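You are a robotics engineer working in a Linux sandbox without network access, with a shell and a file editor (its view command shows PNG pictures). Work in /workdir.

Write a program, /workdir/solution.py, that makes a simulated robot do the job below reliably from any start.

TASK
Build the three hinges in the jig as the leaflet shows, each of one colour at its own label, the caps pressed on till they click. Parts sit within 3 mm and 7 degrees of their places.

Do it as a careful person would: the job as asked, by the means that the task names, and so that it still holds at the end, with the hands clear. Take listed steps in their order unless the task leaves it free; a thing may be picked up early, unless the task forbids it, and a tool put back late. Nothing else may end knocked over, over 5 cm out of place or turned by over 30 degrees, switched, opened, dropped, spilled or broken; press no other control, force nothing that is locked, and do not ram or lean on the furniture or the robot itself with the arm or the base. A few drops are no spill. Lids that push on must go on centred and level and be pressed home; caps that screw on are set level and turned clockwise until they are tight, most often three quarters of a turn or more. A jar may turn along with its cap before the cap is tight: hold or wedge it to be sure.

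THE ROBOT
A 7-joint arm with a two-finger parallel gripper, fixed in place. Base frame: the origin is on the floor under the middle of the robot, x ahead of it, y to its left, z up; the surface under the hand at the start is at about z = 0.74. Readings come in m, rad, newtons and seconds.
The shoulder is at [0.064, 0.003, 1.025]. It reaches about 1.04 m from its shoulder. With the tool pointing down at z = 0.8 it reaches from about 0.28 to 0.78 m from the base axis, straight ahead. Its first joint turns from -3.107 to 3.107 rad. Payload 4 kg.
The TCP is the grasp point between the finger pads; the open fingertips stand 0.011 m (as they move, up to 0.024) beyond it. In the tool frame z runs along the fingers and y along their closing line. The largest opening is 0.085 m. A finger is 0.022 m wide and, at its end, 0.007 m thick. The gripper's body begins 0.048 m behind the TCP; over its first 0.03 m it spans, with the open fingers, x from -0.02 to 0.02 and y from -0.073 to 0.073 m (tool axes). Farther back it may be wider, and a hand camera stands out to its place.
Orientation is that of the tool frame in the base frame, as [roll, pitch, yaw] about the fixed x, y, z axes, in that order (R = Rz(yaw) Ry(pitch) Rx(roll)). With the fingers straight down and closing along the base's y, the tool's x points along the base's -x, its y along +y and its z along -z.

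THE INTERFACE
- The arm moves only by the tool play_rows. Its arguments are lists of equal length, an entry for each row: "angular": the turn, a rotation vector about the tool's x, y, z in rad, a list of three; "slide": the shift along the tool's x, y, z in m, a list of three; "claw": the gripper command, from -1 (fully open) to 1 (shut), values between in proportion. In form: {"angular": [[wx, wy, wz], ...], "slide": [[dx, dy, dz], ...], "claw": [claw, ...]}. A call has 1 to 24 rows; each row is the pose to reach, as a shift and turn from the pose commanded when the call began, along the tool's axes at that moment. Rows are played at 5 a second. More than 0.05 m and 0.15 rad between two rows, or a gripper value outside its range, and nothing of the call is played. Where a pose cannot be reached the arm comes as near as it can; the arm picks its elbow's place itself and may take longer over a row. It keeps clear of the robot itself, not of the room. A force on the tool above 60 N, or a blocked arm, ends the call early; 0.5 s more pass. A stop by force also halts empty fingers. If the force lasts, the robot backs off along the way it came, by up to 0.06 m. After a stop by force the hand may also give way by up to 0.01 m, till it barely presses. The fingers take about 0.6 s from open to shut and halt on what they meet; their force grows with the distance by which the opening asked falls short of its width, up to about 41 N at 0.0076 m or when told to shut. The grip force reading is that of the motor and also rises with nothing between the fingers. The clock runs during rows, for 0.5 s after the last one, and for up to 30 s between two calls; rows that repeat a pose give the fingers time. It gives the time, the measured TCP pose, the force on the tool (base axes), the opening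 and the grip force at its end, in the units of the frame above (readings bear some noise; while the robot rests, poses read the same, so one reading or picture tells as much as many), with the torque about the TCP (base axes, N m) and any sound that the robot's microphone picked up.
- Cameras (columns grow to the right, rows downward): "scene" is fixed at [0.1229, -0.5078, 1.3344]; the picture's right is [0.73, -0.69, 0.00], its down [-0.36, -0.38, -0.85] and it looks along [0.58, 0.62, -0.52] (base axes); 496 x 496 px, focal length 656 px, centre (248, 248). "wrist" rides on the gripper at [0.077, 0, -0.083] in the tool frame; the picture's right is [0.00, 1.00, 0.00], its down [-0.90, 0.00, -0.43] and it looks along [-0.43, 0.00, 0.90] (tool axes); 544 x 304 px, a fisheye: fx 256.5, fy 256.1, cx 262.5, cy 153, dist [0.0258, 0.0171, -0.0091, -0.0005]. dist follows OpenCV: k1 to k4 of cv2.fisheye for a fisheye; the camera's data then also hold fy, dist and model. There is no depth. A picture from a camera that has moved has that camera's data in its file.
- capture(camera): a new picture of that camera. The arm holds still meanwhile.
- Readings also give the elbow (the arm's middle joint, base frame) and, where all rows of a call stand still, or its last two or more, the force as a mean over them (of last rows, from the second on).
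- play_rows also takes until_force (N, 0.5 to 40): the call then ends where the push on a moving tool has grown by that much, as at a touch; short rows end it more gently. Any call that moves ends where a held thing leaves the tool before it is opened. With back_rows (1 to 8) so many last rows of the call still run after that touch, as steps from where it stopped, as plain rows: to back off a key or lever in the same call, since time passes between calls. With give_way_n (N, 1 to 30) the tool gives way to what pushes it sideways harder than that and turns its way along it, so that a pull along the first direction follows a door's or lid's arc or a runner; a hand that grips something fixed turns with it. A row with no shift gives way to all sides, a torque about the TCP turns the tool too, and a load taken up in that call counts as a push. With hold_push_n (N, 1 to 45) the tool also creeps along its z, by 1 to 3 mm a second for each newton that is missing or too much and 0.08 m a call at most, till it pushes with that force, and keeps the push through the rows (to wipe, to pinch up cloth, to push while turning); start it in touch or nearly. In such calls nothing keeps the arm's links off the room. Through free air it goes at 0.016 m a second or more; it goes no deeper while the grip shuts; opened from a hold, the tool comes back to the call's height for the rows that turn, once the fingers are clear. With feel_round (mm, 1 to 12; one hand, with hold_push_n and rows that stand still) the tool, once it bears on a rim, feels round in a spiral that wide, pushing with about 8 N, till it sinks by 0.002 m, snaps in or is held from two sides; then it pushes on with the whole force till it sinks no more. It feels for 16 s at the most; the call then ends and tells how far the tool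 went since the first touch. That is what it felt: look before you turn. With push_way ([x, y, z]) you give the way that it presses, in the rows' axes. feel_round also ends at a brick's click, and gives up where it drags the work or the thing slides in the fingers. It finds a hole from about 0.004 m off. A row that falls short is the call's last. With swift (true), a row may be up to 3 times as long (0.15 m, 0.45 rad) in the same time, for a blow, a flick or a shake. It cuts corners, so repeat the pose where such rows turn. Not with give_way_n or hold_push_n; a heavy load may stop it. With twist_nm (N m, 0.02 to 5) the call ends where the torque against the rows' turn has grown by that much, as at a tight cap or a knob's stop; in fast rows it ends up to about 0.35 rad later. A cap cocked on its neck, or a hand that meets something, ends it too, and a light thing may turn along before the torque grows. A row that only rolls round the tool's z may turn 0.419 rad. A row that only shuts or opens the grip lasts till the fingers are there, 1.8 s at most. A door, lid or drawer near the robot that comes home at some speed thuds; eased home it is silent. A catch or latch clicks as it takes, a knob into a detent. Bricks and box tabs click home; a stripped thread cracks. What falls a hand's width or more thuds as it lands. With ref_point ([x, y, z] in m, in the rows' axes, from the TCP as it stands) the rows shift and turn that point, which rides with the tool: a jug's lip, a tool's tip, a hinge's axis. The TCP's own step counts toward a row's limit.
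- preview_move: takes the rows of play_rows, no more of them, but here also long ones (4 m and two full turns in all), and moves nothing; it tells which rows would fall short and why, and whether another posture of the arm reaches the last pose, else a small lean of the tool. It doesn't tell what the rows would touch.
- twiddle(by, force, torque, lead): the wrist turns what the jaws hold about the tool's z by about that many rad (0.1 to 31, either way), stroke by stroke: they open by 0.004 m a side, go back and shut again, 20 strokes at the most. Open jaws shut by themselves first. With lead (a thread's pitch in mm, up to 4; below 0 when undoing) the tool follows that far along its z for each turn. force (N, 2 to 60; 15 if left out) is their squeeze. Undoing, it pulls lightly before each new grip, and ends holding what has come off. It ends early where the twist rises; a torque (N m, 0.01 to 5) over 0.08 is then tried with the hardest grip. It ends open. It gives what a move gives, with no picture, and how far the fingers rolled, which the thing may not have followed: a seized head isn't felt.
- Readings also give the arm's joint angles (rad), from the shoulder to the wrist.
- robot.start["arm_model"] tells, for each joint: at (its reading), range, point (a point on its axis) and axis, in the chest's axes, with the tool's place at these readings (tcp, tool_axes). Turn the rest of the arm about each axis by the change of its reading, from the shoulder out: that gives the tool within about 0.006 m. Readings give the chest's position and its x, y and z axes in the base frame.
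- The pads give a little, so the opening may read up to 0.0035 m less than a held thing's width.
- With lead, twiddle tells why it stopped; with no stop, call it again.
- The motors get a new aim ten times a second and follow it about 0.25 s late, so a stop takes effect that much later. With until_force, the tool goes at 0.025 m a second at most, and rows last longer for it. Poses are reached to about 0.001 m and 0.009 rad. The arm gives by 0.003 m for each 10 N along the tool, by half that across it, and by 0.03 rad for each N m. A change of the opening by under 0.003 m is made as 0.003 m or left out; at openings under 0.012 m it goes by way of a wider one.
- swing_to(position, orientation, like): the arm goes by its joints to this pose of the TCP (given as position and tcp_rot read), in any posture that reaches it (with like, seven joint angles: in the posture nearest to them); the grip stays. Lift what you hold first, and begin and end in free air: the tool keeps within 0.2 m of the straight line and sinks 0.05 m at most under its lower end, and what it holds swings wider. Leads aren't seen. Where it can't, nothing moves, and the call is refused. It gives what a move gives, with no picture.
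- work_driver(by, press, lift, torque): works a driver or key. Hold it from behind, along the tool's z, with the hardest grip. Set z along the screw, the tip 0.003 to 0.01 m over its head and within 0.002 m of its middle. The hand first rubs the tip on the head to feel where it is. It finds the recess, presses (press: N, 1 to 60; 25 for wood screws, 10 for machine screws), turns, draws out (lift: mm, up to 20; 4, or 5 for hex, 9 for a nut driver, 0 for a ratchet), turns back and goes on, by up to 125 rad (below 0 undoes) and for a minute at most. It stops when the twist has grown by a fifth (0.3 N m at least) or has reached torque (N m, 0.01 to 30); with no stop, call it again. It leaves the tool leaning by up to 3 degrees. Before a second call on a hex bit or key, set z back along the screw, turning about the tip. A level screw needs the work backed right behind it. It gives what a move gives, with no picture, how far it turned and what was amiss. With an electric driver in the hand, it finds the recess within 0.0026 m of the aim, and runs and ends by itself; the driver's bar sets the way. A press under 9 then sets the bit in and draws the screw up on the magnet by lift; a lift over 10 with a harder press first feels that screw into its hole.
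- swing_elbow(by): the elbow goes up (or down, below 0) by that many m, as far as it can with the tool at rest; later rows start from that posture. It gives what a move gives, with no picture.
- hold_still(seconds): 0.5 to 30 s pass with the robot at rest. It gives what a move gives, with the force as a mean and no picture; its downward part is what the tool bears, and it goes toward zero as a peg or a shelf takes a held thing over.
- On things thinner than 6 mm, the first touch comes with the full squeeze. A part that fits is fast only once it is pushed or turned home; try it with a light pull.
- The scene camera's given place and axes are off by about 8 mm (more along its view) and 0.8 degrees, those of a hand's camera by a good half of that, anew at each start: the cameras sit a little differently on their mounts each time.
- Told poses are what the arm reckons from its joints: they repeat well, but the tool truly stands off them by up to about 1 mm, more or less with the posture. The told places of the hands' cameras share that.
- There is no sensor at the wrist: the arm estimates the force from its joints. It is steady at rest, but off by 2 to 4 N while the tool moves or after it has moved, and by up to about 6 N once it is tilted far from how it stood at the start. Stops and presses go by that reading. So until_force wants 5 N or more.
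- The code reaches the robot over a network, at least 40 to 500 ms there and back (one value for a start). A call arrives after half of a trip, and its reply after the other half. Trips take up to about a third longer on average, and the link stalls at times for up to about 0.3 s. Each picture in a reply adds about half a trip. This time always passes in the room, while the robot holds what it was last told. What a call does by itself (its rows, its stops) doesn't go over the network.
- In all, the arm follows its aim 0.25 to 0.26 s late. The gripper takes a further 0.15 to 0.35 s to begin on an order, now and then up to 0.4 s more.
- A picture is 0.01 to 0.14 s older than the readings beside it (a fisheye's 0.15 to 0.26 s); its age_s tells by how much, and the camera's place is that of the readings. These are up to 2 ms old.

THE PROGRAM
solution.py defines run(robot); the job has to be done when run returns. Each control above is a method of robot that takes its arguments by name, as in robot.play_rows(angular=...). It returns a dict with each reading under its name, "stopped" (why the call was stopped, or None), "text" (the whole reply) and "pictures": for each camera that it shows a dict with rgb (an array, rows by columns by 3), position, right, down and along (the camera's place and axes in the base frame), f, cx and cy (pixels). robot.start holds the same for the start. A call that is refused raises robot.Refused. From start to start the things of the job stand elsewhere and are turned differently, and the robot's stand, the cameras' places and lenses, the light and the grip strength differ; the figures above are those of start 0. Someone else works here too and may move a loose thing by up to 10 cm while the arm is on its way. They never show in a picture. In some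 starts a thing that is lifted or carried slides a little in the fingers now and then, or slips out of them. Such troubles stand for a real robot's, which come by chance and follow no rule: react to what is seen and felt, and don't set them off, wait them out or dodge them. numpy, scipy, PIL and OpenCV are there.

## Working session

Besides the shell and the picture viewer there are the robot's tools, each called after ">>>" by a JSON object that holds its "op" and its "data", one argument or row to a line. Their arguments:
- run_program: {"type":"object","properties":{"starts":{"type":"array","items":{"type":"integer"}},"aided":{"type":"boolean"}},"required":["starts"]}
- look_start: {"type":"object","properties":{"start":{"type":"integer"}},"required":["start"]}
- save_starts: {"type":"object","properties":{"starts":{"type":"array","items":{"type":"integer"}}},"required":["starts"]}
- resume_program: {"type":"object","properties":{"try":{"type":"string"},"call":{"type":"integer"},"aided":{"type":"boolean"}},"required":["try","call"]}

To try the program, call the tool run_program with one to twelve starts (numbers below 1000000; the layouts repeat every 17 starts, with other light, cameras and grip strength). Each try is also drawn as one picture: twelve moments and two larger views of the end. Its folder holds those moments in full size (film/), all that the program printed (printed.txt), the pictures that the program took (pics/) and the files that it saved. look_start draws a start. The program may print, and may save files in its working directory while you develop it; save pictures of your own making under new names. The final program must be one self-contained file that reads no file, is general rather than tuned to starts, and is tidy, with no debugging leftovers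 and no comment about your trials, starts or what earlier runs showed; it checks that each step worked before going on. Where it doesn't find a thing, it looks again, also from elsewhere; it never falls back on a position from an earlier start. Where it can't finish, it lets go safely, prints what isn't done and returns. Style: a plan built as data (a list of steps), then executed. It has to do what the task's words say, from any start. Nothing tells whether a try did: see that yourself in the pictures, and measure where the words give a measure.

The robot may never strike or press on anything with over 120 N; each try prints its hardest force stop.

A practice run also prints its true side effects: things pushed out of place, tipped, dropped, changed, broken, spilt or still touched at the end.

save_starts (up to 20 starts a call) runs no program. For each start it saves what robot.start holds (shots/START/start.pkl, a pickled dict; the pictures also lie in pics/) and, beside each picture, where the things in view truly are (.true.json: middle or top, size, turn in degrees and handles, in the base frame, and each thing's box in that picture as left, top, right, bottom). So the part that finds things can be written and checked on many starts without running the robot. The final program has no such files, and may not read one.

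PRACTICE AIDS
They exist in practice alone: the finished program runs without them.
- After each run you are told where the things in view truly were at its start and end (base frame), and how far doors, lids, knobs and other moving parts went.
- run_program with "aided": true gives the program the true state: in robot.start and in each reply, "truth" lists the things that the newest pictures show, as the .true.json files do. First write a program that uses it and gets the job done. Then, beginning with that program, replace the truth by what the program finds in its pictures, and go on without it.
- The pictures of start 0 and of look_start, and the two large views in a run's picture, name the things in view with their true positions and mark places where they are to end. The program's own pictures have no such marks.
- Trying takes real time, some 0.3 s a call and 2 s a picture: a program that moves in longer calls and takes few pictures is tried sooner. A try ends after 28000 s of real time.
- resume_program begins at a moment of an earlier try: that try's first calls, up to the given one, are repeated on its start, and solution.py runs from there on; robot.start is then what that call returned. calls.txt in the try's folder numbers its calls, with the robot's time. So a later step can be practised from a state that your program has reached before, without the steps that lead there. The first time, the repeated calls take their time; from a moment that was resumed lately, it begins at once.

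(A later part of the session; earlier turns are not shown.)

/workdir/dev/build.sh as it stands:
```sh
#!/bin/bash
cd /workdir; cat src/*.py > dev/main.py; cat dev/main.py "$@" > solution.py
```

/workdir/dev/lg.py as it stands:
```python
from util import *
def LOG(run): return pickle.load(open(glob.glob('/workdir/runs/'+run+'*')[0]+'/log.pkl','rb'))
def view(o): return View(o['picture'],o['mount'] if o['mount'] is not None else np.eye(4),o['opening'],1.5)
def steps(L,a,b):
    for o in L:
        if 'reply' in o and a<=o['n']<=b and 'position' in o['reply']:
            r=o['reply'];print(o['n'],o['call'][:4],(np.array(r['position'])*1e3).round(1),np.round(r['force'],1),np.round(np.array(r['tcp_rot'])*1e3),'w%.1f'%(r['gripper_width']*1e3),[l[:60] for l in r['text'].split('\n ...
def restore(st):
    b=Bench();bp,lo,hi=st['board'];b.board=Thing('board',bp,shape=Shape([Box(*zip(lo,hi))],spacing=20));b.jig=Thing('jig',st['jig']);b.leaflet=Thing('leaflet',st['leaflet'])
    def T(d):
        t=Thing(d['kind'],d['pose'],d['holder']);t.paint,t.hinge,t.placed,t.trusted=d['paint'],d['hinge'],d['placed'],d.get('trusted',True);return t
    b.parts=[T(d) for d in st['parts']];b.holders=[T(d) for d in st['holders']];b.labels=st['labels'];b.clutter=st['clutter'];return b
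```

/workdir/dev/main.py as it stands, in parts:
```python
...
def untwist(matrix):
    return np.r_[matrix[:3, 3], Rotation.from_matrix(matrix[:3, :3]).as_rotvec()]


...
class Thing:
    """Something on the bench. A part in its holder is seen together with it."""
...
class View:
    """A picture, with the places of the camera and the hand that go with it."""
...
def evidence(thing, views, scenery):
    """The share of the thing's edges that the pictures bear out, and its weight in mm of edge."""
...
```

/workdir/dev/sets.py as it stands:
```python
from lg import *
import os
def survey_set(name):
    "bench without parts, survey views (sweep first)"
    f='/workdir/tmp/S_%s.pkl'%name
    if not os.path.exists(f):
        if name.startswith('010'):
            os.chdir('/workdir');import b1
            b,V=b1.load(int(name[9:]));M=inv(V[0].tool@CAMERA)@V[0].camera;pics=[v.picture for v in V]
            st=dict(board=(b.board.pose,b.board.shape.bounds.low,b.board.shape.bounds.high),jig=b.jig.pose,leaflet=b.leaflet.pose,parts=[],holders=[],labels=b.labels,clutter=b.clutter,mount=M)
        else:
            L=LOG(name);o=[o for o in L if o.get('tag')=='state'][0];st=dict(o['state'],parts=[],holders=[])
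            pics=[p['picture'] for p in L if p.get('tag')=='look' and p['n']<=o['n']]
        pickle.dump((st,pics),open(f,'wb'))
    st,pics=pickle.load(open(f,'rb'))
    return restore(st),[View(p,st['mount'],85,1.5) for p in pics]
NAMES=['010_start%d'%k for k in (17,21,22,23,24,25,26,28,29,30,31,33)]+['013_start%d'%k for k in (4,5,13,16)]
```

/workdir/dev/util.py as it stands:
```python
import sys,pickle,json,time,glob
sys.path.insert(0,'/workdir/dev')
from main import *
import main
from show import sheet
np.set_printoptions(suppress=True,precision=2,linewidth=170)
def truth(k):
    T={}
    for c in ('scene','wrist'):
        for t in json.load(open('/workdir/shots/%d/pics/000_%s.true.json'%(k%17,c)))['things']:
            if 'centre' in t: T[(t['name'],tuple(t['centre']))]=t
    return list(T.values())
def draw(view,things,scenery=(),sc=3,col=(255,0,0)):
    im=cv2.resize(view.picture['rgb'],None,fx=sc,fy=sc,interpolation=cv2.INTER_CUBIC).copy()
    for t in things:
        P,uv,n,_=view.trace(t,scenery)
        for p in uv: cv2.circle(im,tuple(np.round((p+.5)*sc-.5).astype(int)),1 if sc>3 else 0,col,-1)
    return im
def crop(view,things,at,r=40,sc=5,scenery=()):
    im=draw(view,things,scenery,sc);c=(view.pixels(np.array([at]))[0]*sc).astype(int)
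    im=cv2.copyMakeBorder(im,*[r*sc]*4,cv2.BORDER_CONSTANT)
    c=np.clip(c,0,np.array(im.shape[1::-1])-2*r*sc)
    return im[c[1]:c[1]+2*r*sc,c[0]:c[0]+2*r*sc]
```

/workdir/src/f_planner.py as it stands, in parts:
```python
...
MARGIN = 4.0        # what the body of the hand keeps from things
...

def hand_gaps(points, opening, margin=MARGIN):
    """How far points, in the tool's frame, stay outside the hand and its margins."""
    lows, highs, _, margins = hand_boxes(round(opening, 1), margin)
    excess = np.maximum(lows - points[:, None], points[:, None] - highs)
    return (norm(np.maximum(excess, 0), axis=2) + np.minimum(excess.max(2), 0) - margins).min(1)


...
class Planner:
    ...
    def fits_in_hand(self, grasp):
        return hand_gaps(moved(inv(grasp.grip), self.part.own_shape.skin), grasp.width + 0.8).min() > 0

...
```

```bash
cd /workdir && python - <<'E'
def sub(f,a,b,n=1):
    s=open(f).read(); assert s.count(a)>=1,(f,a); open(f,'w').write(s.replace(a,b,n))
sub('src/f_planner.py',"grasp.width + 0.8).min() > 0","grasp.width + 0.8, 2.5).min() > 0")
sub('src/f_planner.py',"def hand_gaps(points, opening, margin=MARGIN):","def hand_gaps(points, opening, margin):")
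E
bash dev/build.sh dev/debug.py && cd dev && (python p1.py 010_start{21,22} > ../tmp/o1 2>&1 & python p1.py 010_start{23,24,33} 013_start4; wait; cat ../tmp/o1)
```

```text
== 010_start23 6
   round leaf m4 c12.4 g3.2 w48 r817 p25 h4 -> r538 p25 h-120 bed 0.8s
   round leaf m4 c4.7 g3.2 w48 r540 p49 h60 -> r477 p-41 h-80 stand 0.3s
== 010_start24 7
   square leaf m4 c6.0 g3.2 w54 r551 p-33 h179 -> r548 p57 h-82 stand 0.3s
   cap m4 c3.3 g1.3 w18 r625 p45 h81 -> r605 p-49 h-135 stand 0.3s
== 010_start33 16
   square leaf m4 c4.9 g3.2 w54 r531 p-33 h-73 -> r591 p57 h-52 stand 0.4s
   cap m4 c3.6 g1.3 w18 r593 p45 h-81 -> r558 p-49 h-135 stand 0.3s
== 013_start4 4
   round leaf m4 c4.9 g3.2 w48 r903 p49 h-39 -> r523 p-41 h-50 stand 0.1s
   cap m4 c6.0 g0.5 w18 r720 p4 h-49 -> r518 p12 h-150 bed 4.3s
   cap m4 c2.4 g0.8 w18 r522 p53 h30 -> r668 p-33 h-180 stand 0.3s
   square leaf m4 c2.5 g1.4 w54 r738 p16 h-137 -> r785 p16 h-30 seat 0.7s
   round leaf m4 c4.7 g0.4 w18 r783 p-25 h45 -> r525 p-25 h-30 stand 2.1s
== 010_start21 4
   round leaf m2 c5.1 g3.2 w48 r903 p49 h-37 -> r522 p-41 h-50 stand 0.5s
   cap m4 c6.0 g0.5 w18 r720 p4 h-49 -> r519 p12 h-150 bed 4.3s
   cap m4 c2.4 g0.8 w18 r523 p53 h30 -> r668 p-33 h-180 stand 0.3s
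   square leaf m4 c2.5 g1.4 w54 r738 p16 h-137 -> r784 p16 h-30 seat 0.7s
   round leaf m4 c4.6 g0.4 w18 r783 p-25 h45 -> r528 p-25 h-90 stand 2.2s
== 010_start22 5
   square leaf m4 c5.8 g3.2 w54 r539 p-33 h-153 -> r547 p57 h-22 stand 0.3s
   cap m4 c5.9 g0.5 w18 r744 p4 h43 -> r551 p12 h-60 bed 3.1s
   cap m4 c2.2 g0.8 w18 r553 p-45 h-60 -> r698 p41 h120 stand 0.2s
   round leaf m4 c3.0 g0.7 w18 r898 p33 h53 -> r753 p33 h-48 seat 0.2s
   round leaf m4 c5.2 g1.1 w18 r826 p-25 h146 -> r556 p-25 h28 stand 1.1s
```

>>> {"op": "run_program", "data": {
  "starts": [34,38,39,40,41,47,48,50],
  "aided": true
}}

```text
start 34: the program ran to its end; ended at 654 s after 381 calls; force stops 0; side effects: none; picture: runs/014_start34/film.png
truly, at the start (base frame, m): hinge jig middle [0.69, 0.13, 0.761], turned -90.0 degrees; square hinge leaf middle [0.654, 0.352, 0.768], turned 174.0 degrees; hinge pin middle [0.59, 0.29, 0.776], turned -90.0 degrees; bearing washer middle [0.59, 0.158, 0.761], turned -90.0 degrees; round hinge leaf middle [0.717, -0.12, 0.768], turned -180.0 degrees; square hinge leaf middle [0.548, 0.316, 0.768], turned 83.0 degrees; hinge pin middle [0.59, 0.248, 0.776], turned -90.0 degrees; bearing washer middle [0.59, 0.11, 0.761], turned -90.0 degrees; round hinge leaf middle [0.645, -0.226, 0.768], turned 80.0 degrees; square hinge leaf middle [0.737, 0.391, 0.768], turned -162.0 degrees; hinge pin middle [0.59, 0.206, 0.776], turned -90.0 degrees; bearing washer middle [0.59, 0.062, 0.761], turned -90.0 degrees; round hinge leaf middle [0.573, -0.23, 0.768], turned -84.0 degrees; hinge cap middle [0.59, -0.029, 0.762], turned -90.0 degrees; hinge cap middle [0.591, -0.095, 0.759], turned 4.0 degrees; hinge cap middle [0.59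, 0.014, 0.762], turned -90.0 degrees
truly, at the end (base frame, m): hinge jig middle [0.69, 0.13, 0.761], turned -90.0 degrees; square hinge leaf middle [0.664, 0.29, 0.767], turned -167.0 degrees; hinge pin middle [0.59, 0.29, 0.776], turned -90.0 degrees; bearing washer middle [0.59, 0.158, 0.761], turned -90.0 degrees; round hinge leaf middle [0.717, -0.12, 0.768], turned -180.0 degrees; square hinge leaf middle [0.548, 0.316, 0.768], turned 83.0 degrees; hinge pin middle [0.59, 0.248, 0.776], turned -90.0 degrees; bearing washer middle [0.59, 0.11, 0.761], turned -90.0 degrees; round hinge leaf middle [0.645, -0.226, 0.768], turned 80.0 degrees; square hinge leaf middle [0.737, 0.391, 0.768], turned -162.0 degrees; hinge pin middle [0.59, 0.206, 0.776], turned -90.0 degrees; bearing washer middle [0.59, 0.062, 0.761], turned -90.0 degrees; round hinge leaf middle [0.573, -0.23, 0.768], turned -84.0 degrees; hinge cap middle [0.59, -0.029, 0.762], turned -90.0 degrees; hinge cap middle [0.589, -0.072, 0.762], turned -93.0 degrees; hinge cap middle [0.59, 0.014, 0.762], turned -90.0 degrees
put the square leaf on hinge 1: the square leaf slipped out of the hand
put the square leaf on hinge 1: the square leaf is not where it should be
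put the square leaf on hinge 1: the square leaf is not where it should be
put the square leaf on hinge 1: the square leaf is not where it should be
put the square leaf on hinge 1: the square leaf is not where it should be
put the square leaf on hinge 1: the square leaf is not where it should be
Not done: put the square leaf on hinge 1; put the square leaf on hinge 2; put the square leaf on hinge 3; put the pin on hinge 1; put the pin on hinge 2; put the pin on hinge 3; put the washer on hinge 1; put the washer on hinge 2; put the washer on hinge 3; put the round leaf on hinge 1; put the round leaf on hinge 2; put the round leaf on hinge 3; put the cap on hinge 1; put the cap on hinge 2; put the cap on hinge 3; take the hand away

start 38: the program ran to its end; ended at 949 s after 562 calls; force stops 0; side effects: none; picture: runs/014_start38/film.png
truly, at the start (base frame, m): hinge jig middle [0.369, -0.621, 0.761], turned -120.0 degrees; square hinge leaf middle [0.541, -0.356, 0.768], turned 164.0 degrees; hinge pin middle [0.446, -0.389, 0.776], turned -135.0 degrees; bearing washer middle [0.352, -0.482, 0.761], turned -135.0 degrees; round hinge leaf middle [0.305, -0.859, 0.746], turned -128.0 degrees; square hinge leaf middle [0.476, -0.31, 0.768], turned -3.0 degrees; hinge pin middle [0.416, -0.419, 0.776], turned -135.0 degrees; bearing washer middle [0.318, -0.516, 0.761], turned -135.0 degrees; round hinge leaf middle [0.14, -0.784, 0.768], turned -135.0 degrees; square hinge leaf middle [0.634, -0.377, 0.768], turned 133.0 degrees; hinge pin middle [0.386, -0.448, 0.776], turned -135.0 degrees; bearing washer middle [0.284, -0.55, 0.761], turned -135.0 degrees; round hinge leaf middle [0.098, -0.662, 0.768], turned 71.0 degrees; hinge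 cap middle [0.22, -0.614, 0.762], turned -135.0 degrees; hinge cap middle [0.179, -0.697, 0.759], turned -130.0 degrees; hinge cap middle [0.25, -0.584, 0.762], turned -135.0 degrees
truly, at the end (base frame, m): hinge jig middle [0.369, -0.621, 0.761], turned -120.0 degrees; square hinge leaf middle [0.518, -0.137, 0.758], turned -15.0 degrees; hinge pin middle [0.446, -0.389, 0.776], turned -135.0 degrees; bearing washer middle [0.352, -0.482, 0.761], turned -135.0 degrees; round hinge leaf middle [0.299, -0.873, 0.746], turned -130.0 degrees; square hinge leaf middle [0.476, -0.31, 0.768], turned -3.0 degrees; hinge pin middle [0.416, -0.419, 0.776], turned -135.0 degrees; bearing washer middle [0.318, -0.516, 0.761], turned -135.0 degrees; round hinge leaf middle [0.14, -0.784, 0.768], turned -135.0 degrees; square hinge leaf middle [0.634, -0.377, 0.768], turned 133.0 degrees; hinge pin middle [0.386, -0.448, 0.776], turned -135.0 degrees; bearing washer middle [0.284, -0.55, 0.761], turned -135.0 degrees; round hinge leaf middle [0.098, -0.662, 0.768], turned 71.0 degrees; hinge cap middle [0.22, -0.614, 0.762], turned -135.0 degrees; hinge cap middle [0.172, -0.786, 0.76], turned -15.0 degrees; hinge cap middle [0.25, -0.584, 0.762], turned -135.0 degrees
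survey the bench: the jig does not show clearly
left for later: the fingers did not get hold of the round leaf
left for later: the cap is not where it should be
put the square leaf on hinge 1: the square leaf does not go in
put the square leaf on hinge 1: the square leaf is not where it should be
put the square leaf on hinge 1: the square leaf is not where it should be
put the square leaf on hinge 1: the square leaf is not where it should be
put the square leaf on hinge 1: the square leaf is not where it should be
put the square leaf on hinge 1: the square leaf is not where it should be
Not done: put the square leaf on hinge 1; put the square leaf on hinge 2; put the square leaf on hinge 3; put the pin on hinge 1; put the pin on hinge 2; put the pin on hinge 3; put the washer on hinge 1; put the washer on hinge 2; put the washer on hinge 3; put the round leaf on hinge 1; put the round leaf on hinge 2; put the round leaf on hinge 3; put the cap on hinge 1; put the cap on hinge 2; put the cap on hinge 3; take the hand away

start 39: the program ran to its end; ended at 900 s after 537 calls; force stops 0; side effects: none; picture: runs/014_start39/film.png
truly, at the start (base frame, m): hinge jig middle [0.556, 0.465, 0.761], turned 145.0 degrees; square hinge leaf middle [0.369, 0.641, 0.768], turned -86.0 degrees; hinge pin middle [0.389, 0.516, 0.776], turned -45.0 degrees; bearing washer middle [0.482, 0.423, 0.761], turned -45.0 degrees; round hinge leaf middle [0.872, 0.273, 0.768], turned 67.0 degrees; square hinge leaf middle [0.325, 0.443, 0.746], turned -63.0 degrees; hinge pin middle [0.418, 0.487, 0.776], turned -45.0 degrees; bearing washer middle [0.516, 0.389, 0.761], turned -45.0 degrees; round hinge leaf middle [0.779, 0.273, 0.768], turned 118.0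 degrees; square hinge leaf middle [0.419, 0.688, 0.768], turned 53.0 degrees; hinge pin middle [0.448, 0.457, 0.776], turned -45.0 degrees; bearing washer middle [0.55, 0.355, 0.761], turned -45.0 degrees; round hinge leaf middle [0.703, 0.112, 0.768], turned -31.0 degrees; hinge cap middle [0.614, 0.291, 0.762], turned -45.0 degrees; hinge cap middle [0.696, 0.261, 0.759], turned -42.0 degrees; hinge cap middle [0.584, 0.321, 0.762], turned -45.0 degrees
truly, at the end (base frame, m): hinge jig middle [0.556, 0.466, 0.761], turned 145.0 degrees; square hinge leaf middle [0.624, 0.411, 0.778], turned 145.0 degrees; bearing washer middle [0.474, 0.515, 0.798], turned -34.0 degrees; round hinge leaf middle [0.652, 0.392, 0.819], turned -34.0 degrees; square hinge leaf middle [0.542, 0.468, 0.778], turned 145.0 degrees; bearing washer middle [0.639, 0.401, 0.798], turned -50.0 degrees; round hinge leaf middle [0.57, 0.449, 0.819], turned -35.0 degrees; square hinge leaf middle [0.459, 0.525, 0.778], turned 146.0 degrees; bearing washer middle [0.557, 0.458, 0.798], turned -1.0 degrees; round hinge leaf middle [0.487, 0.506, 0.819], turned -35.0 degrees; hinge cap middle [0.64, 0.401, 0.842], turned 12.0 degrees; hinge cap middle [0.557, 0.457, 0.842], turned -27.0 degrees; hinge cap middle [0.474, 0.515, 0.842], turned -19.0 degrees; hinge kit board middle [0.551, 0.453, 0.753], turned -45.0 degrees
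The three hinges are built.

start 40: the program ran to its end; ended at 2304 s after 1428 calls; force stops 0; side effects: none; picture: runs/014_start40/film.png
truly, at the start (base frame, m): hinge jig middle [0.64, 0.03, 0.761], turned -90.0 degrees; square hinge leaf middle [0.6, 0.311, 0.768], turned 157.0 degrees; hinge pin middle [0.54, 0.19, 0.776], turned -90.0 degrees; bearing washer middle [0.54, 0.058, 0.761], turned -90.0 degrees; round hinge leaf middle [0.783, -0.241, 0.746], turned 93.0 degrees; square hinge leaf middle [0.514, 0.313, 0.768], turned -6.0 degrees; hinge pin middle [0.54, 0.148, 0.776], turned -90.0 degrees; bearing washer middle [0.54, 0.01, 0.761], turned -90.0 degrees; round hinge leaf middle [0.66, -0.3, 0.768], turned -139.0 degrees; square hinge leaf middle [0.708, 0.254, 0.768], turned 35.0 degrees; hinge pin middle [0.54, 0.106, 0.776], turned -90.0 degrees; bearing washer middle [0.54, -0.038, 0.761], turned -90.0 degrees; round hinge leaf middle [0.519, -0.319, 0.768], turned -106.0 degrees; hinge cap middle [0.54, -0.129, 0.762], turned -90.0 degrees; hinge cap middle [0.54, -0.172, 0.762], turned -90.0 degrees; hinge cap middle [0.54, -0.086, 0.762], turned -90.0 degrees
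truly, at the end (base frame, m): hinge jig middle [0.64, 0.03, 0.761], turned -90.0 degrees; square hinge leaf middle [0.646, 0.117, 0.778], turned -90.0 degrees; hinge pin middle [0.603, 0.114, 0.77], turned -77.0 degrees; bearing washer middle [0.54, 0.058, 0.761], turned -90.0 degrees; round hinge leaf middle [0.412, 0.336, 0.758], turned 30.0 degrees; square hinge leaf middle [0.646, 0.017, 0.778], turned -90.0 degrees; hinge pin middle [0.647, 0.135, 0.8], turned -135.0 degrees; bearing washer middle [0.54, 0.01, 0.761], turned -90.0 degrees; round hinge leaf middle [0.66, -0.3, 0.768], turned -139.0 degrees; square hinge leaf middle [0.646, -0.083, 0.778], turned -90.0 degrees; hinge pin middle [0.646, 0.036, 0.8], turned -106.0 degrees; bearing washer middle [0.54, -0.038, 0.761], turned -90.0 degrees; round hinge leaf middle [0.519, -0.319, 0.768], turned -106.0 degrees; hinge cap middle [0.54, -0.129, 0.762], turned -90.0 degrees; hinge cap middle [0.54, -0.172, 0.762], turned -90.0 degrees; hinge cap middle [0.54, -0.086, 0.762], turned -90.0 degrees
put the pin on hinge 1: the pin is not where it should be
put the pin on hinge 3: no pin is to be found
put the pin on hinge 3: no pin is to be found
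put the pin on hinge 3: no pin is to be found
put the pin on hinge 3: no pin is to be found
put the pin on hinge 3: no pin is to be found
put the pin on hinge 3: no pin is to be found
Not done: put the pin on hinge 3; put the washer on hinge 1; put the washer on hinge 2; put the washer on hinge 3; put the round leaf on hinge 1; put the round leaf on hinge 2; put the round leaf on hinge 3; put the cap on hinge 1; put the cap on hinge 2; put the cap on hinge 3; take the hand away

start 41: the program ran to its end; ended at 894 s after 490 calls; force stops 0; side effects: none; picture: runs/014_start41/film.png
truly, at the start (base frame, m): hinge jig middle [0.69, 0.03, 0.761], turned -90.0 degrees; square hinge leaf middle [0.656, 0.311, 0.768], turned 169.0 degrees; hinge pin middle [0.59, 0.19, 0.776], turned -90.0 degrees; bearing washer middle [0.59, 0.058, 0.761], turned -90.0 degrees; round hinge leaf middle [0.79, -0.243, 0.768], turned 35.0 degrees; square hinge leaf middle [0.499, 0.258, 0.746], turned -90.0 degrees; hinge pin middle [0.59, 0.148, 0.776], turned -90.0 degrees; bearing washer middle [0.59, 0.01, 0.761], turned -90.0 degrees; round hinge leaf middle [0.646, -0.314, 0.768], turned 172.0 degrees; square hinge leaf middle [0.79, 0.27, 0.768], turned 0.0 degrees; hinge pin middle [0.59, 0.106, 0.776], turned -90.0 degrees; bearing washer middle [0.59, -0.038, 0.761], turned -90.0 degrees; round hinge leaf middle [0.556, -0.306, 0.768], turned -86.0 degrees; hinge cap middle [0.59, -0.129, 0.762], turned -90.0 degrees; hinge cap middle [0.585, -0.212, 0.759], turned -178.0 degrees; hinge cap middle [0.59, -0.086, 0.762], turned -90.0 degrees
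truly, at the end (base frame, m): hinge jig middle [0.69, 0.03, 0.761], turned -90.0 degrees; square hinge leaf middle [0.696, 0.117, 0.778], turned -90.0 degrees; bearing washer middle [0.696, -0.065, 0.798], turned -92.0 degrees; round hinge leaf middle [0.696, 0.151, 0.819], turned 90.0 degrees; square hinge leaf middle [0.696, 0.017, 0.778], turned -90.0 degrees; bearing washer middle [0.696, 0.135, 0.798], turned -75.0 degrees; round hinge leaf middle [0.696, 0.051, 0.819], turned 89.0 degrees; square hinge leaf middle [0.696, -0.083, 0.778], turned -89.0 degrees; bearing washer middle [0.696, 0.035, 0.798], turned -42.0 degrees; round hinge leaf middle [0.696, -0.049, 0.819], turned 90.0 degrees; hinge cap middle [0.696, 0.136, 0.842], turned -12.0 degrees; hinge cap middle [0.695, 0.035, 0.842], turned -100.0 degrees; hinge cap middle [0.696, -0.064, 0.842], turned -73.0 degrees; hinge kit board middle [0.66, 0.03, 0.753], turned -90.0 degrees
The three hinges are built.

start 47: the program ran to its end; ended at 1781 s after 1146 calls; force stops 0; side effects: none; picture: runs/014_start47/film.png
truly, at the start (base frame, m): hinge jig middle [0.69, -0.07, 0.761], turned -90.0 degrees; square hinge leaf middle [0.673, 0.205, 0.768], turned -28.0 degrees; hinge pin middle [0.59, 0.09, 0.776], turned -90.0 degrees; bearing washer middle [0.59, -0.042, 0.761], turned -90.0 degrees; round hinge leaf middle [0.785, -0.365, 0.768], turned 72.0 degrees; square hinge leaf middle [0.508, 0.159, 0.765], turned -178.0 degrees; hinge pin middle [0.59, 0.048, 0.776], turned -90.0 degrees; bearing washer middle [0.59, -0.09, 0.761], turned -90.0 degrees; round hinge leaf middle [0.708, -0.412, 0.768], turned 21.0 degrees; square hinge leaf middle [0.764,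 0.221, 0.768], turned 130.0 degrees; hinge pin middle [0.59, 0.006, 0.776], turned -90.0 degrees; bearing washer middle [0.59, -0.138, 0.761], turned -90.0 degrees; round hinge leaf middle [0.563, -0.406, 0.768], turned -112.0 degrees; hinge cap middle [0.59, -0.229, 0.762], turned -90.0 degrees; hinge cap middle [0.59, -0.272, 0.762], turned -90.0 degrees; hinge cap middle [0.59, -0.186, 0.762], turned -90.0 degrees
truly, at the end (base frame, m): hinge jig middle [0.69, -0.07, 0.761], turned -90.0 degrees; square hinge leaf middle [0.696, 0.017, 0.778], turned -90.0 degrees; hinge pin middle [0.696, -0.065, 0.8], turned -150.0 degrees; bearing washer middle [0.59, -0.042, 0.761], turned -90.0 degrees; round hinge leaf middle [0.785, -0.365, 0.768], turned 72.0 degrees; square hinge leaf middle [0.696, -0.083, 0.778], turned -90.0 degrees; hinge pin middle [0.617, 0.01, 0.776], turned -102.0 degrees; bearing washer middle [0.59, -0.09, 0.761], turned -90.0 degrees; round hinge leaf middle [0.708, -0.412, 0.768], turned 22.0 degrees; square hinge leaf middle [0.696, -0.183, 0.778], turned -90.0 degrees; hinge pin middle [0.696, 0.035, 0.8], turned -150.0 degrees; bearing washer middle [0.59, -0.138, 0.761], turned -90.0 degrees; round hinge leaf middle [0.563, -0.406, 0.768], turned -112.0 degrees; hinge cap middle [0.59, -0.229, 0.762], turned -90.0 degrees; hinge cap middle [0.59, -0.272, 0.762], turned -90.0 degrees; hinge cap middle [0.59, -0.186, 0.762], turned -90.0 degrees
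put the square leaf on hinge 1: the square leaf slipped out of the hand
put the pin on hinge 3: the pin slipped out of the hand
put the pin on hinge 3: no pin is to be found
put the pin on hinge 3: no pin is to be found
put the pin on hinge 3: no pin is to be found
put the pin on hinge 3: the pin is not where it should be
put the pin on hinge 3: no pin is to be found
Not done: put the pin on hinge 3; put the washer on hinge 1; put the washer on hinge 2; put the washer on hinge 3; put the round leaf on hinge 1; put the round leaf on hinge 2; put the round leaf on hinge 3; put the cap on hinge 1; put the cap on hinge 2; put the cap on hinge 3; take the hand away

start 48: the program ran to its end; ended at 856 s after 456 calls; force stops 0; side effects: none; picture: runs/014_start48/film.png
truly, at the start (base frame, m): hinge jig middle [0.69, -0.02, 0.761], turned -90.0 degrees; square hinge leaf middle [0.694, 0.28, 0.768], turned 171.0 degrees; hinge pin middle [0.59, 0.14, 0.776], turned -90.0 degrees; bearing washer middle [0.59, 0.008, 0.761], turned -90.0 degrees; round hinge leaf middle [0.737, -0.289, 0.768], turned 27.0 degrees; square hinge leaf middle [0.522, 0.26, 0.768], turned -148.0 degrees; hinge pin middle [0.59, 0.098, 0.776], turned -90.0 degrees; bearing washer middle [0.59, -0.04, 0.761], turned -90.0 degrees; round hinge leaf middle [0.658, -0.28, 0.768], turned 97.0 degrees; square hinge leaf middle [0.744, 0.212, 0.768], turned 138.0 degrees; hinge pin middle [0.59, 0.056, 0.776], turned -90.0 degrees; bearing washer middle [0.59, -0.088, 0.761], turned -90.0 degrees; round hinge leaf middle [0.538, -0.331, 0.768], turned -165.0 degrees; hinge cap middle [0.59, -0.179, 0.762], turned -90.0 degrees; hinge cap middle [0.611, -0.262,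 0.759], turned 35.0 degrees; hinge cap middle [0.59, -0.136, 0.762], turned -90.0 degrees
truly, at the end (base frame, m): hinge jig middle [0.69, -0.02, 0.761], turned -90.0 degrees; square hinge leaf middle [0.696, 0.067, 0.778], turned -90.0 degrees; bearing washer middle [0.696, -0.115, 0.798], turned -105.0 degrees; round hinge leaf middle [0.696, 0.101, 0.819], turned 91.0 degrees; square hinge leaf middle [0.696, -0.033, 0.778], turned -90.0 degrees; bearing washer middle [0.696, -0.015, 0.798], turned -90.0 degrees; round hinge leaf middle [0.696, 0.001, 0.819], turned 90.0 degrees; square hinge leaf middle [0.696, -0.133, 0.778], turned -90.0 degrees; bearing washer middle [0.696, 0.085, 0.798], turned -28.0 degrees; round hinge leaf middle [0.697, -0.099, 0.819], turned 89.0 degrees; hinge cap middle [0.696, 0.086, 0.842], turned -14.0 degrees; hinge cap middle [0.696, -0.014, 0.842], turned -111.0 degrees; hinge cap middle [0.696, -0.114, 0.842], turned -89.0 degrees; hinge kit board middle [0.66, -0.02, 0.753], turned -90.0 degrees
The three hinges are built.

start 50: the program ran to its end; ended at 1354 s after 772 calls; force stops 0; side effects: none; picture: runs/014_start50/film.png
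truly, at the start (base frame, m): hinge jig middle [0.668, 0.006, 0.761], turned -70.0 degrees; square hinge leaf middle [0.576, 0.259, 0.768], turned 109.0 degrees; hinge pin middle [0.54, 0.19, 0.776], turned -90.0 degrees; bearing washer middle [0.54, 0.058, 0.761], turned -90.0 degrees; round hinge leaf middle [0.692, -0.23, 0.768], turned 82.0 degrees; square hinge leaf middle [0.466, 0.26, 0.752], turned 19.0 degrees; hinge pin middle [0.54, 0.148, 0.776], turned -90.0 degrees; bearing washer middle [0.54, 0.01, 0.761], turned -90.0 degrees; round hinge leaf middle [0.661, -0.332, 0.768], turned 165.0 degrees; square hinge leaf middle [0.691, 0.276, 0.768], turned -11.0 degrees; hinge pin middle [0.54, 0.106, 0.776], turned -90.0 degrees; bearing washer middle [0.54, -0.038, 0.761], turned -90.0 degrees; round hinge leaf middle [0.501, -0.267, 0.768], turned 113.0 degrees; hinge cap middle [0.54, -0.129, 0.762], turned -90.0 degrees; hinge cap middle [0.563, -0.207, 0.759], turned 19.0 degrees; hinge cap middle [0.54, -0.086, 0.762], turned -90.0 degrees
truly, at the end (base frame, m): hinge jig middle [0.668, 0.006, 0.761], turned -70.0 degrees; square hinge leaf middle [0.644, 0.09, 0.778], turned -70.0 degrees; bearing washer middle [0.672, 0.013, 0.798], turned -85.0 degrees; round hinge leaf middle [0.632, 0.121, 0.819], turned 110.0 degrees; square hinge leaf middle [0.678, -0.004, 0.778], turned -70.0 degrees; bearing washer middle [0.707, -0.082, 0.798], turned -99.0 degrees; round hinge leaf middle [0.668, 0.028, 0.819], turned 108.0 degrees; square hinge leaf middle [0.713, -0.099, 0.778], turned -70.0 degrees; bearing washer middle [0.638, 0.106, 0.798], turned -36.0 degrees; round hinge leaf middle [0.702, -0.067, 0.819], turned 110.0 degrees; hinge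 cap middle [0.638, 0.107, 0.842], turned -23.0 degrees; hinge cap middle [0.672, 0.013, 0.842], turned -93.0 degrees; hinge cap middle [0.707, -0.082, 0.842], turned -83.0 degrees; hinge kit board middle [0.61, 0.03, 0.753], turned -90.0 degrees; hinge leaflet middle [0.878, 0.037, 0.873], turned -89.0 degrees
left for later: the fingers did not get hold of the square leaf
put the square leaf on hinge 2: the fingers did not get hold of the square leaf
put the square leaf on hinge 2: the fingers did not get hold of the square leaf
put the square leaf on hinge 2: the square leaf slipped out of the hand
The three hinges are built.
```

```bash
cd /workdir; show(){ echo "#### $1"; grep -v -E "TROUBLE in (mount_part|carry)|host shift" runs/014_start$1/trace.txt | sed 's/  */ /g' | cut -c1-140 | sed -n "$2"; }; show 34 '1,32p'; show 38 '1,60p'
```

```text
#### 34
[51] found 15 
[51] mount [ 6.68 -1.04 0.8 -0.37 -1.91 5.68] parts 15 holders 1
[51] ===== fallen -1
[63] inspect cap e0.68 w 23/5 off [-0.3 -1. 1.6] tilt 94/94
[63] plan c3.0 g1.3 w18 r598 p45 h-97 -> r587 p-49 h-120 cap holder
[70] locate [0. 0. 0.] e0.54 off [-0.2 -1. 1.7] tilt 94/94
[76] picked w 17.2 grip change [ 0.21 -0. -0.07 0. 0. -0. ]
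[81] in hand foot [-1.8 0.24 0.51] turn [-1.15 1.83 2.07] e0.56 off [ 0.3 -0.6 0.3] tilt 2/0
[86] touch [577.4 -94.6 781.9]
[89] touch [577.2 -93.2 782.4]
[92] touch [576.4 -94.5 782.3]
[95] touch [577.1 -95.5 782.2]
[98] touch [578. -93.3 782.2]
[102] in hand foot [-0.15 -0.08 0.04] turn [ 0.36 2.5 -5.3 ] e0.51 off [ 0.8 -0.7 0.3] tilt 2/1
[107] touch [577.2 -94.6 782.2]
[110] touch [575.4 -95.1 782. ]
[113] touch [578.1 -94.7 782.2]
[116] touch [575.7 -92.8 782.2]
[119] touch [575.6 -95.2 782.2]
[123] in hand foot [0.46 0.14 0.09] turn [-0.18 2.16 0.37] e0.51 off [ 0.2 -1.2 0.9] tilt 0/1
[128] touch [576.9 -94.5 782.3]
[131] touch [578.3 -93.7 782.4]
[134] touch [575.4 -94.4 782.4]
[137] touch [578.2 -95.3 782.6]
[140] lowered: foot off [ 1.12 2.85 -0.78] force [ 1.6 -0.1 2.2] w 17.2
[142] ===== square leaf 0
[142] plan c0.6 g0.4 w18 r756 p8 h-7 -> r734 p8 h90 jig
[148] locate [0.07 0.56 0. ] e0.78 off [ 1.2 -1.2 1.6] tilt 0/0
[154] picked w 17.2 grip change [-0.46 0. -0.25 0. -0. 0. ]
[155] ['stopped in row 7: the held thing left the tool; the commanded pose is now the measured one'] [688.7 290.8 839.1]
[156] TROUBLE in lower_into the square leaf slipped out of the hand
[158] ===== square leaf 0
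#### 38
[52] TROUBLE in survey the jig does not show clearly
[99] found 13 
[99] mount [ 2.21 -6.67 -4.17 -10.47 -7.23 -0.56] parts 13 holders 1
[99] ===== fallen -1
[111] inspect round leaf flip e0.62 w 115/107 off [-0.9 2.5 3.5] tilt 90/88
[111] plan c13.0 g3.2 w48 r901 p51 h-39 -> r527 p49 h0 None
[115] locate [-1.51 0.53 0. ] e0.76 off [-2.3 3. 3.5] tilt 90/88
[120] TROUBLE in pick the fingers did not get hold of the round leaf
[133] inspect cap flip e-0.85 w -23/-20 off [ 0.6 90.3 1.9] tilt 50/94
[133] TROUBLE in inspect the cap is not where it should be
[135] ===== square leaf 0
[135] plan c0.5 g0.4 w18 r662 p0 h-16 -> r681 p0 h60 jig
[140] locate [ 0.92 -1.4 0. ] e0.71 off [-0. 1.6 2.9] tilt 0/0
[146] picked w 17.2 grip change [-0.1 0. -0.27 0. 0. 0. ]
[150] in hand foot [-0.24 -1.36 -1.15] turn [ -8.72 -18.01 -2.39] e0.81 off [-2.5 0.5 4.1] tilt 1/1
[155] touch [ 427.7 -531.7 816.4]
[158] touch [ 427.2 -532.2 816.5]
[161] touch [ 427.7 -532.3 816.3]
[164] touch [ 427.7 -531.5 816.4]
[167] lowered: foot off [ 0.04 -1.77 1.02] force [0. 0.4 1.3] w 17.2
[171] seat False [-0.12 -0.63 4.16 -8.7 6.23 0.63] e0.80 off [-1.1 2. 7. ] tilt 0/1
[171] plan c0.5 g0.4 w18 r681 p-0 h-120 -> r681 p-0 h-120 jig
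[176] locate [ 0.8 -5.48 -0. ] e0.71 off [-0.3 -3.5 7. ] tilt 0/1
[182] picked w 17.2 grip change [-0.32 0. -0.13 0. 0. 0. ]
[185] in hand foot [-2.41 -0.2 2.73] turn [-38.22 -30.36 -9.26] e0.61 off [ 0.3 -1.8 3.7] tilt 1/3
[190] touch [ 425.6 -530.8 820.6]
[193] touch [ 424.6 -530.8 820.6]
[196] touch [ 424. -530.8 820.7]
[199] touch [ 425.2 -531.5 820.6]
[202] touch [ 425.5 -529. 820.5]
[206] in hand foot [-0.15 -0.17 0.09] turn [ 1.7 1.5 -0.45] e0.50 off [ 0.1 -1.5 4.2] tilt 1/0
[211] touch [ 424.7 -530.6 820.4]
[214] touch [ 423.6 -532.1 820.6]
[217] touch [ 426.1 -531.5 820.5]
[220] touch [ 423.6 -529.6 820.3]
[223] lowered: foot off [ 0.81 -2.81 1.54] force [ 2.5 -2.1 0.4] w 17.2
[227] seat False [-0.02 -0.03 3.45 4.99 0.54 97.73] e0.16 off [-0.2 2. 6.4] tilt 0/0
[227] plan c0.5 g0.4 w18 r681 p-0 h-115 -> r681 p-0 h-120 jig
[231] locate [ 1.52 -4.94 0. ] e0.80 off [-0.1 -2.2 6.4] tilt 0/0
[237] picked w 17.2 grip change [ 0.06 0. -0.39 0. 0. 0. ]
[240] in hand foot [-0.42 -1.47 1.44] turn [ -4.27 -17.16 9.4 ] e0.68 off [ 0.8 -2.8 4.3] tilt 1/1
[245] touch [ 425.4 -531.3 820.1]
[248] touch [ 426.1 -530.4 820. ]
[251] touch [ 424.7 -529.2 820.2]
[254] touch [ 426.1 -530.5 819.9]
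[257] touch [ 426.2 -529.3 820.1]
[261] in hand foot [-0. 0.03 -0.05] turn [ 1.43 -1.8 -5.32] e0.53 off [ 0. -2.6 4.5] tilt 0/0
[266] touch [ 425.8 -530.9 819.9]
[269] touch [ 424.8 -531.1 820. ]
[272] touch [ 427.2 -530.4 820. ]
[275] touch [ 425.6 -529.4 819.8]
[278] touch [ 425.5 -532.5 819.9]
[282] in hand foot [-0.12 -0.24 -0.08] turn [ 6.07 -2. 2.89] e0.68 off [ 0.5 -1.8 5. ] tilt 0/1
[287] touch [ 425.7 -530.9 819.9]
[290] touch [ 427. -529. 819.8]
[293] touch [ 424.6 -530.9 819.8]
[296] touch [ 426.7 -530.8 819.7]
[299] touch [ 425.9 -527.7 819.7]
[303] in hand foot [-0.04 -0.12 -0.07] turn [ 1.12 -1.11 3.48] e0.71 off [ 0.2 -2. 4.7] tilt 1/0
[308] touch [ 425.4 -530.4 820. ]
```

```bash
cd /workdir/dev && cat > c1.py <<'E'
from lg import *
for run in ('014_start34','014_start38','014_start39','014_start40','014_start41','014_start47','014_start48','014_start50'):
    L=LOG(run);st=[o for o in L if o.get('tag')=='state'][0];n=st['n'];st=st['state']
    looks=[o for o in L if o.get('tag')=='look' and o['n']<=n]
    V=[View(o['picture'],st['mount'],85,1.5) for o in looks[-15:]]
    jig=Thing('jig',st['jig']);T=[t for t in truth(int(run[9:])) if 'jig' in t['name']][0]
    print(run,len(looks),'mount',untwist(st['mount'])*[1,1,1,1e3,1e3,1e3],'jig off',(jig.middle-np.array(T['centre'])*1e3).round(1),[round(float(evidence(jig,[v],[]).share),2) for v in V[-5:]])
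    if run.endswith('38'):
        ims=[cv2.resize(draw(v,[jig],sc=2),None,fx=.72,fy=.72,interpolation=cv2.INTER_AREA) for v in V[-5:]+[V[2]]]
        cv2.imwrite('/workdir/tmp/a.png',np.vstack([np.hstack(ims[i:i+2]) for i in (0,2,4)])[...,::-1])
E
python c1.py
```

```text
014_start34 15 mount [ 6.68 -1.04  0.8  -0.37 -1.91  5.68] jig off [ 0.7 -1.6  1.6] [0.9, 0.81, 0.91, 0.79, 0.89]
014_start38 28 mount [  2.21  -6.67  -4.17 -10.47  -7.23  -0.56] jig off [-0.5  2.6  2.9] [0.7, 0.57, 0.16, 0.14, 0.83]
014_start39 17 mount [ 1.4  -0.21  5.72 -5.46 -3.23  2.95] jig off [-0.5 -0.4  0.5] [0.96, 0.82, 0.95, 0.73, 0.83]
014_start40 15 mount [ 4.97  0.27 -3.37 -4.36  2.65  1.86] jig off [-0.2  0.   0.1] [0.93, 0.85, 0.93, 0.83, 0.89]
014_start41 15 mount [-2.25  1.21  2.39  1.06 -4.31  3.09] jig off [-0.4 -0.5  0.7] [0.93, 0.87, 0.93, 0.85, 0.9]
014_start47 15 mount [-0.91  3.9  -0.06 -0.7  -6.5  -2.33] jig off [ 0.5 -0.2  0.9] [0.81, 0.79, 0.83, 0.78, 0.82]
014_start48 17 mount [ 2.24 -0.41 -4.01 -0.7  -3.72 -2.14] jig off [0.1 0.7 0.9] [0.95, 0.87, 0.92, 0.83, 0.91]
014_start50 15 mount [-2.    0.63  3.75  4.9   4.27 -4.85] jig off [-0.2 -0.3  1. ] [0.92, 0.81, 0.85, 0.79, 0.8]
```

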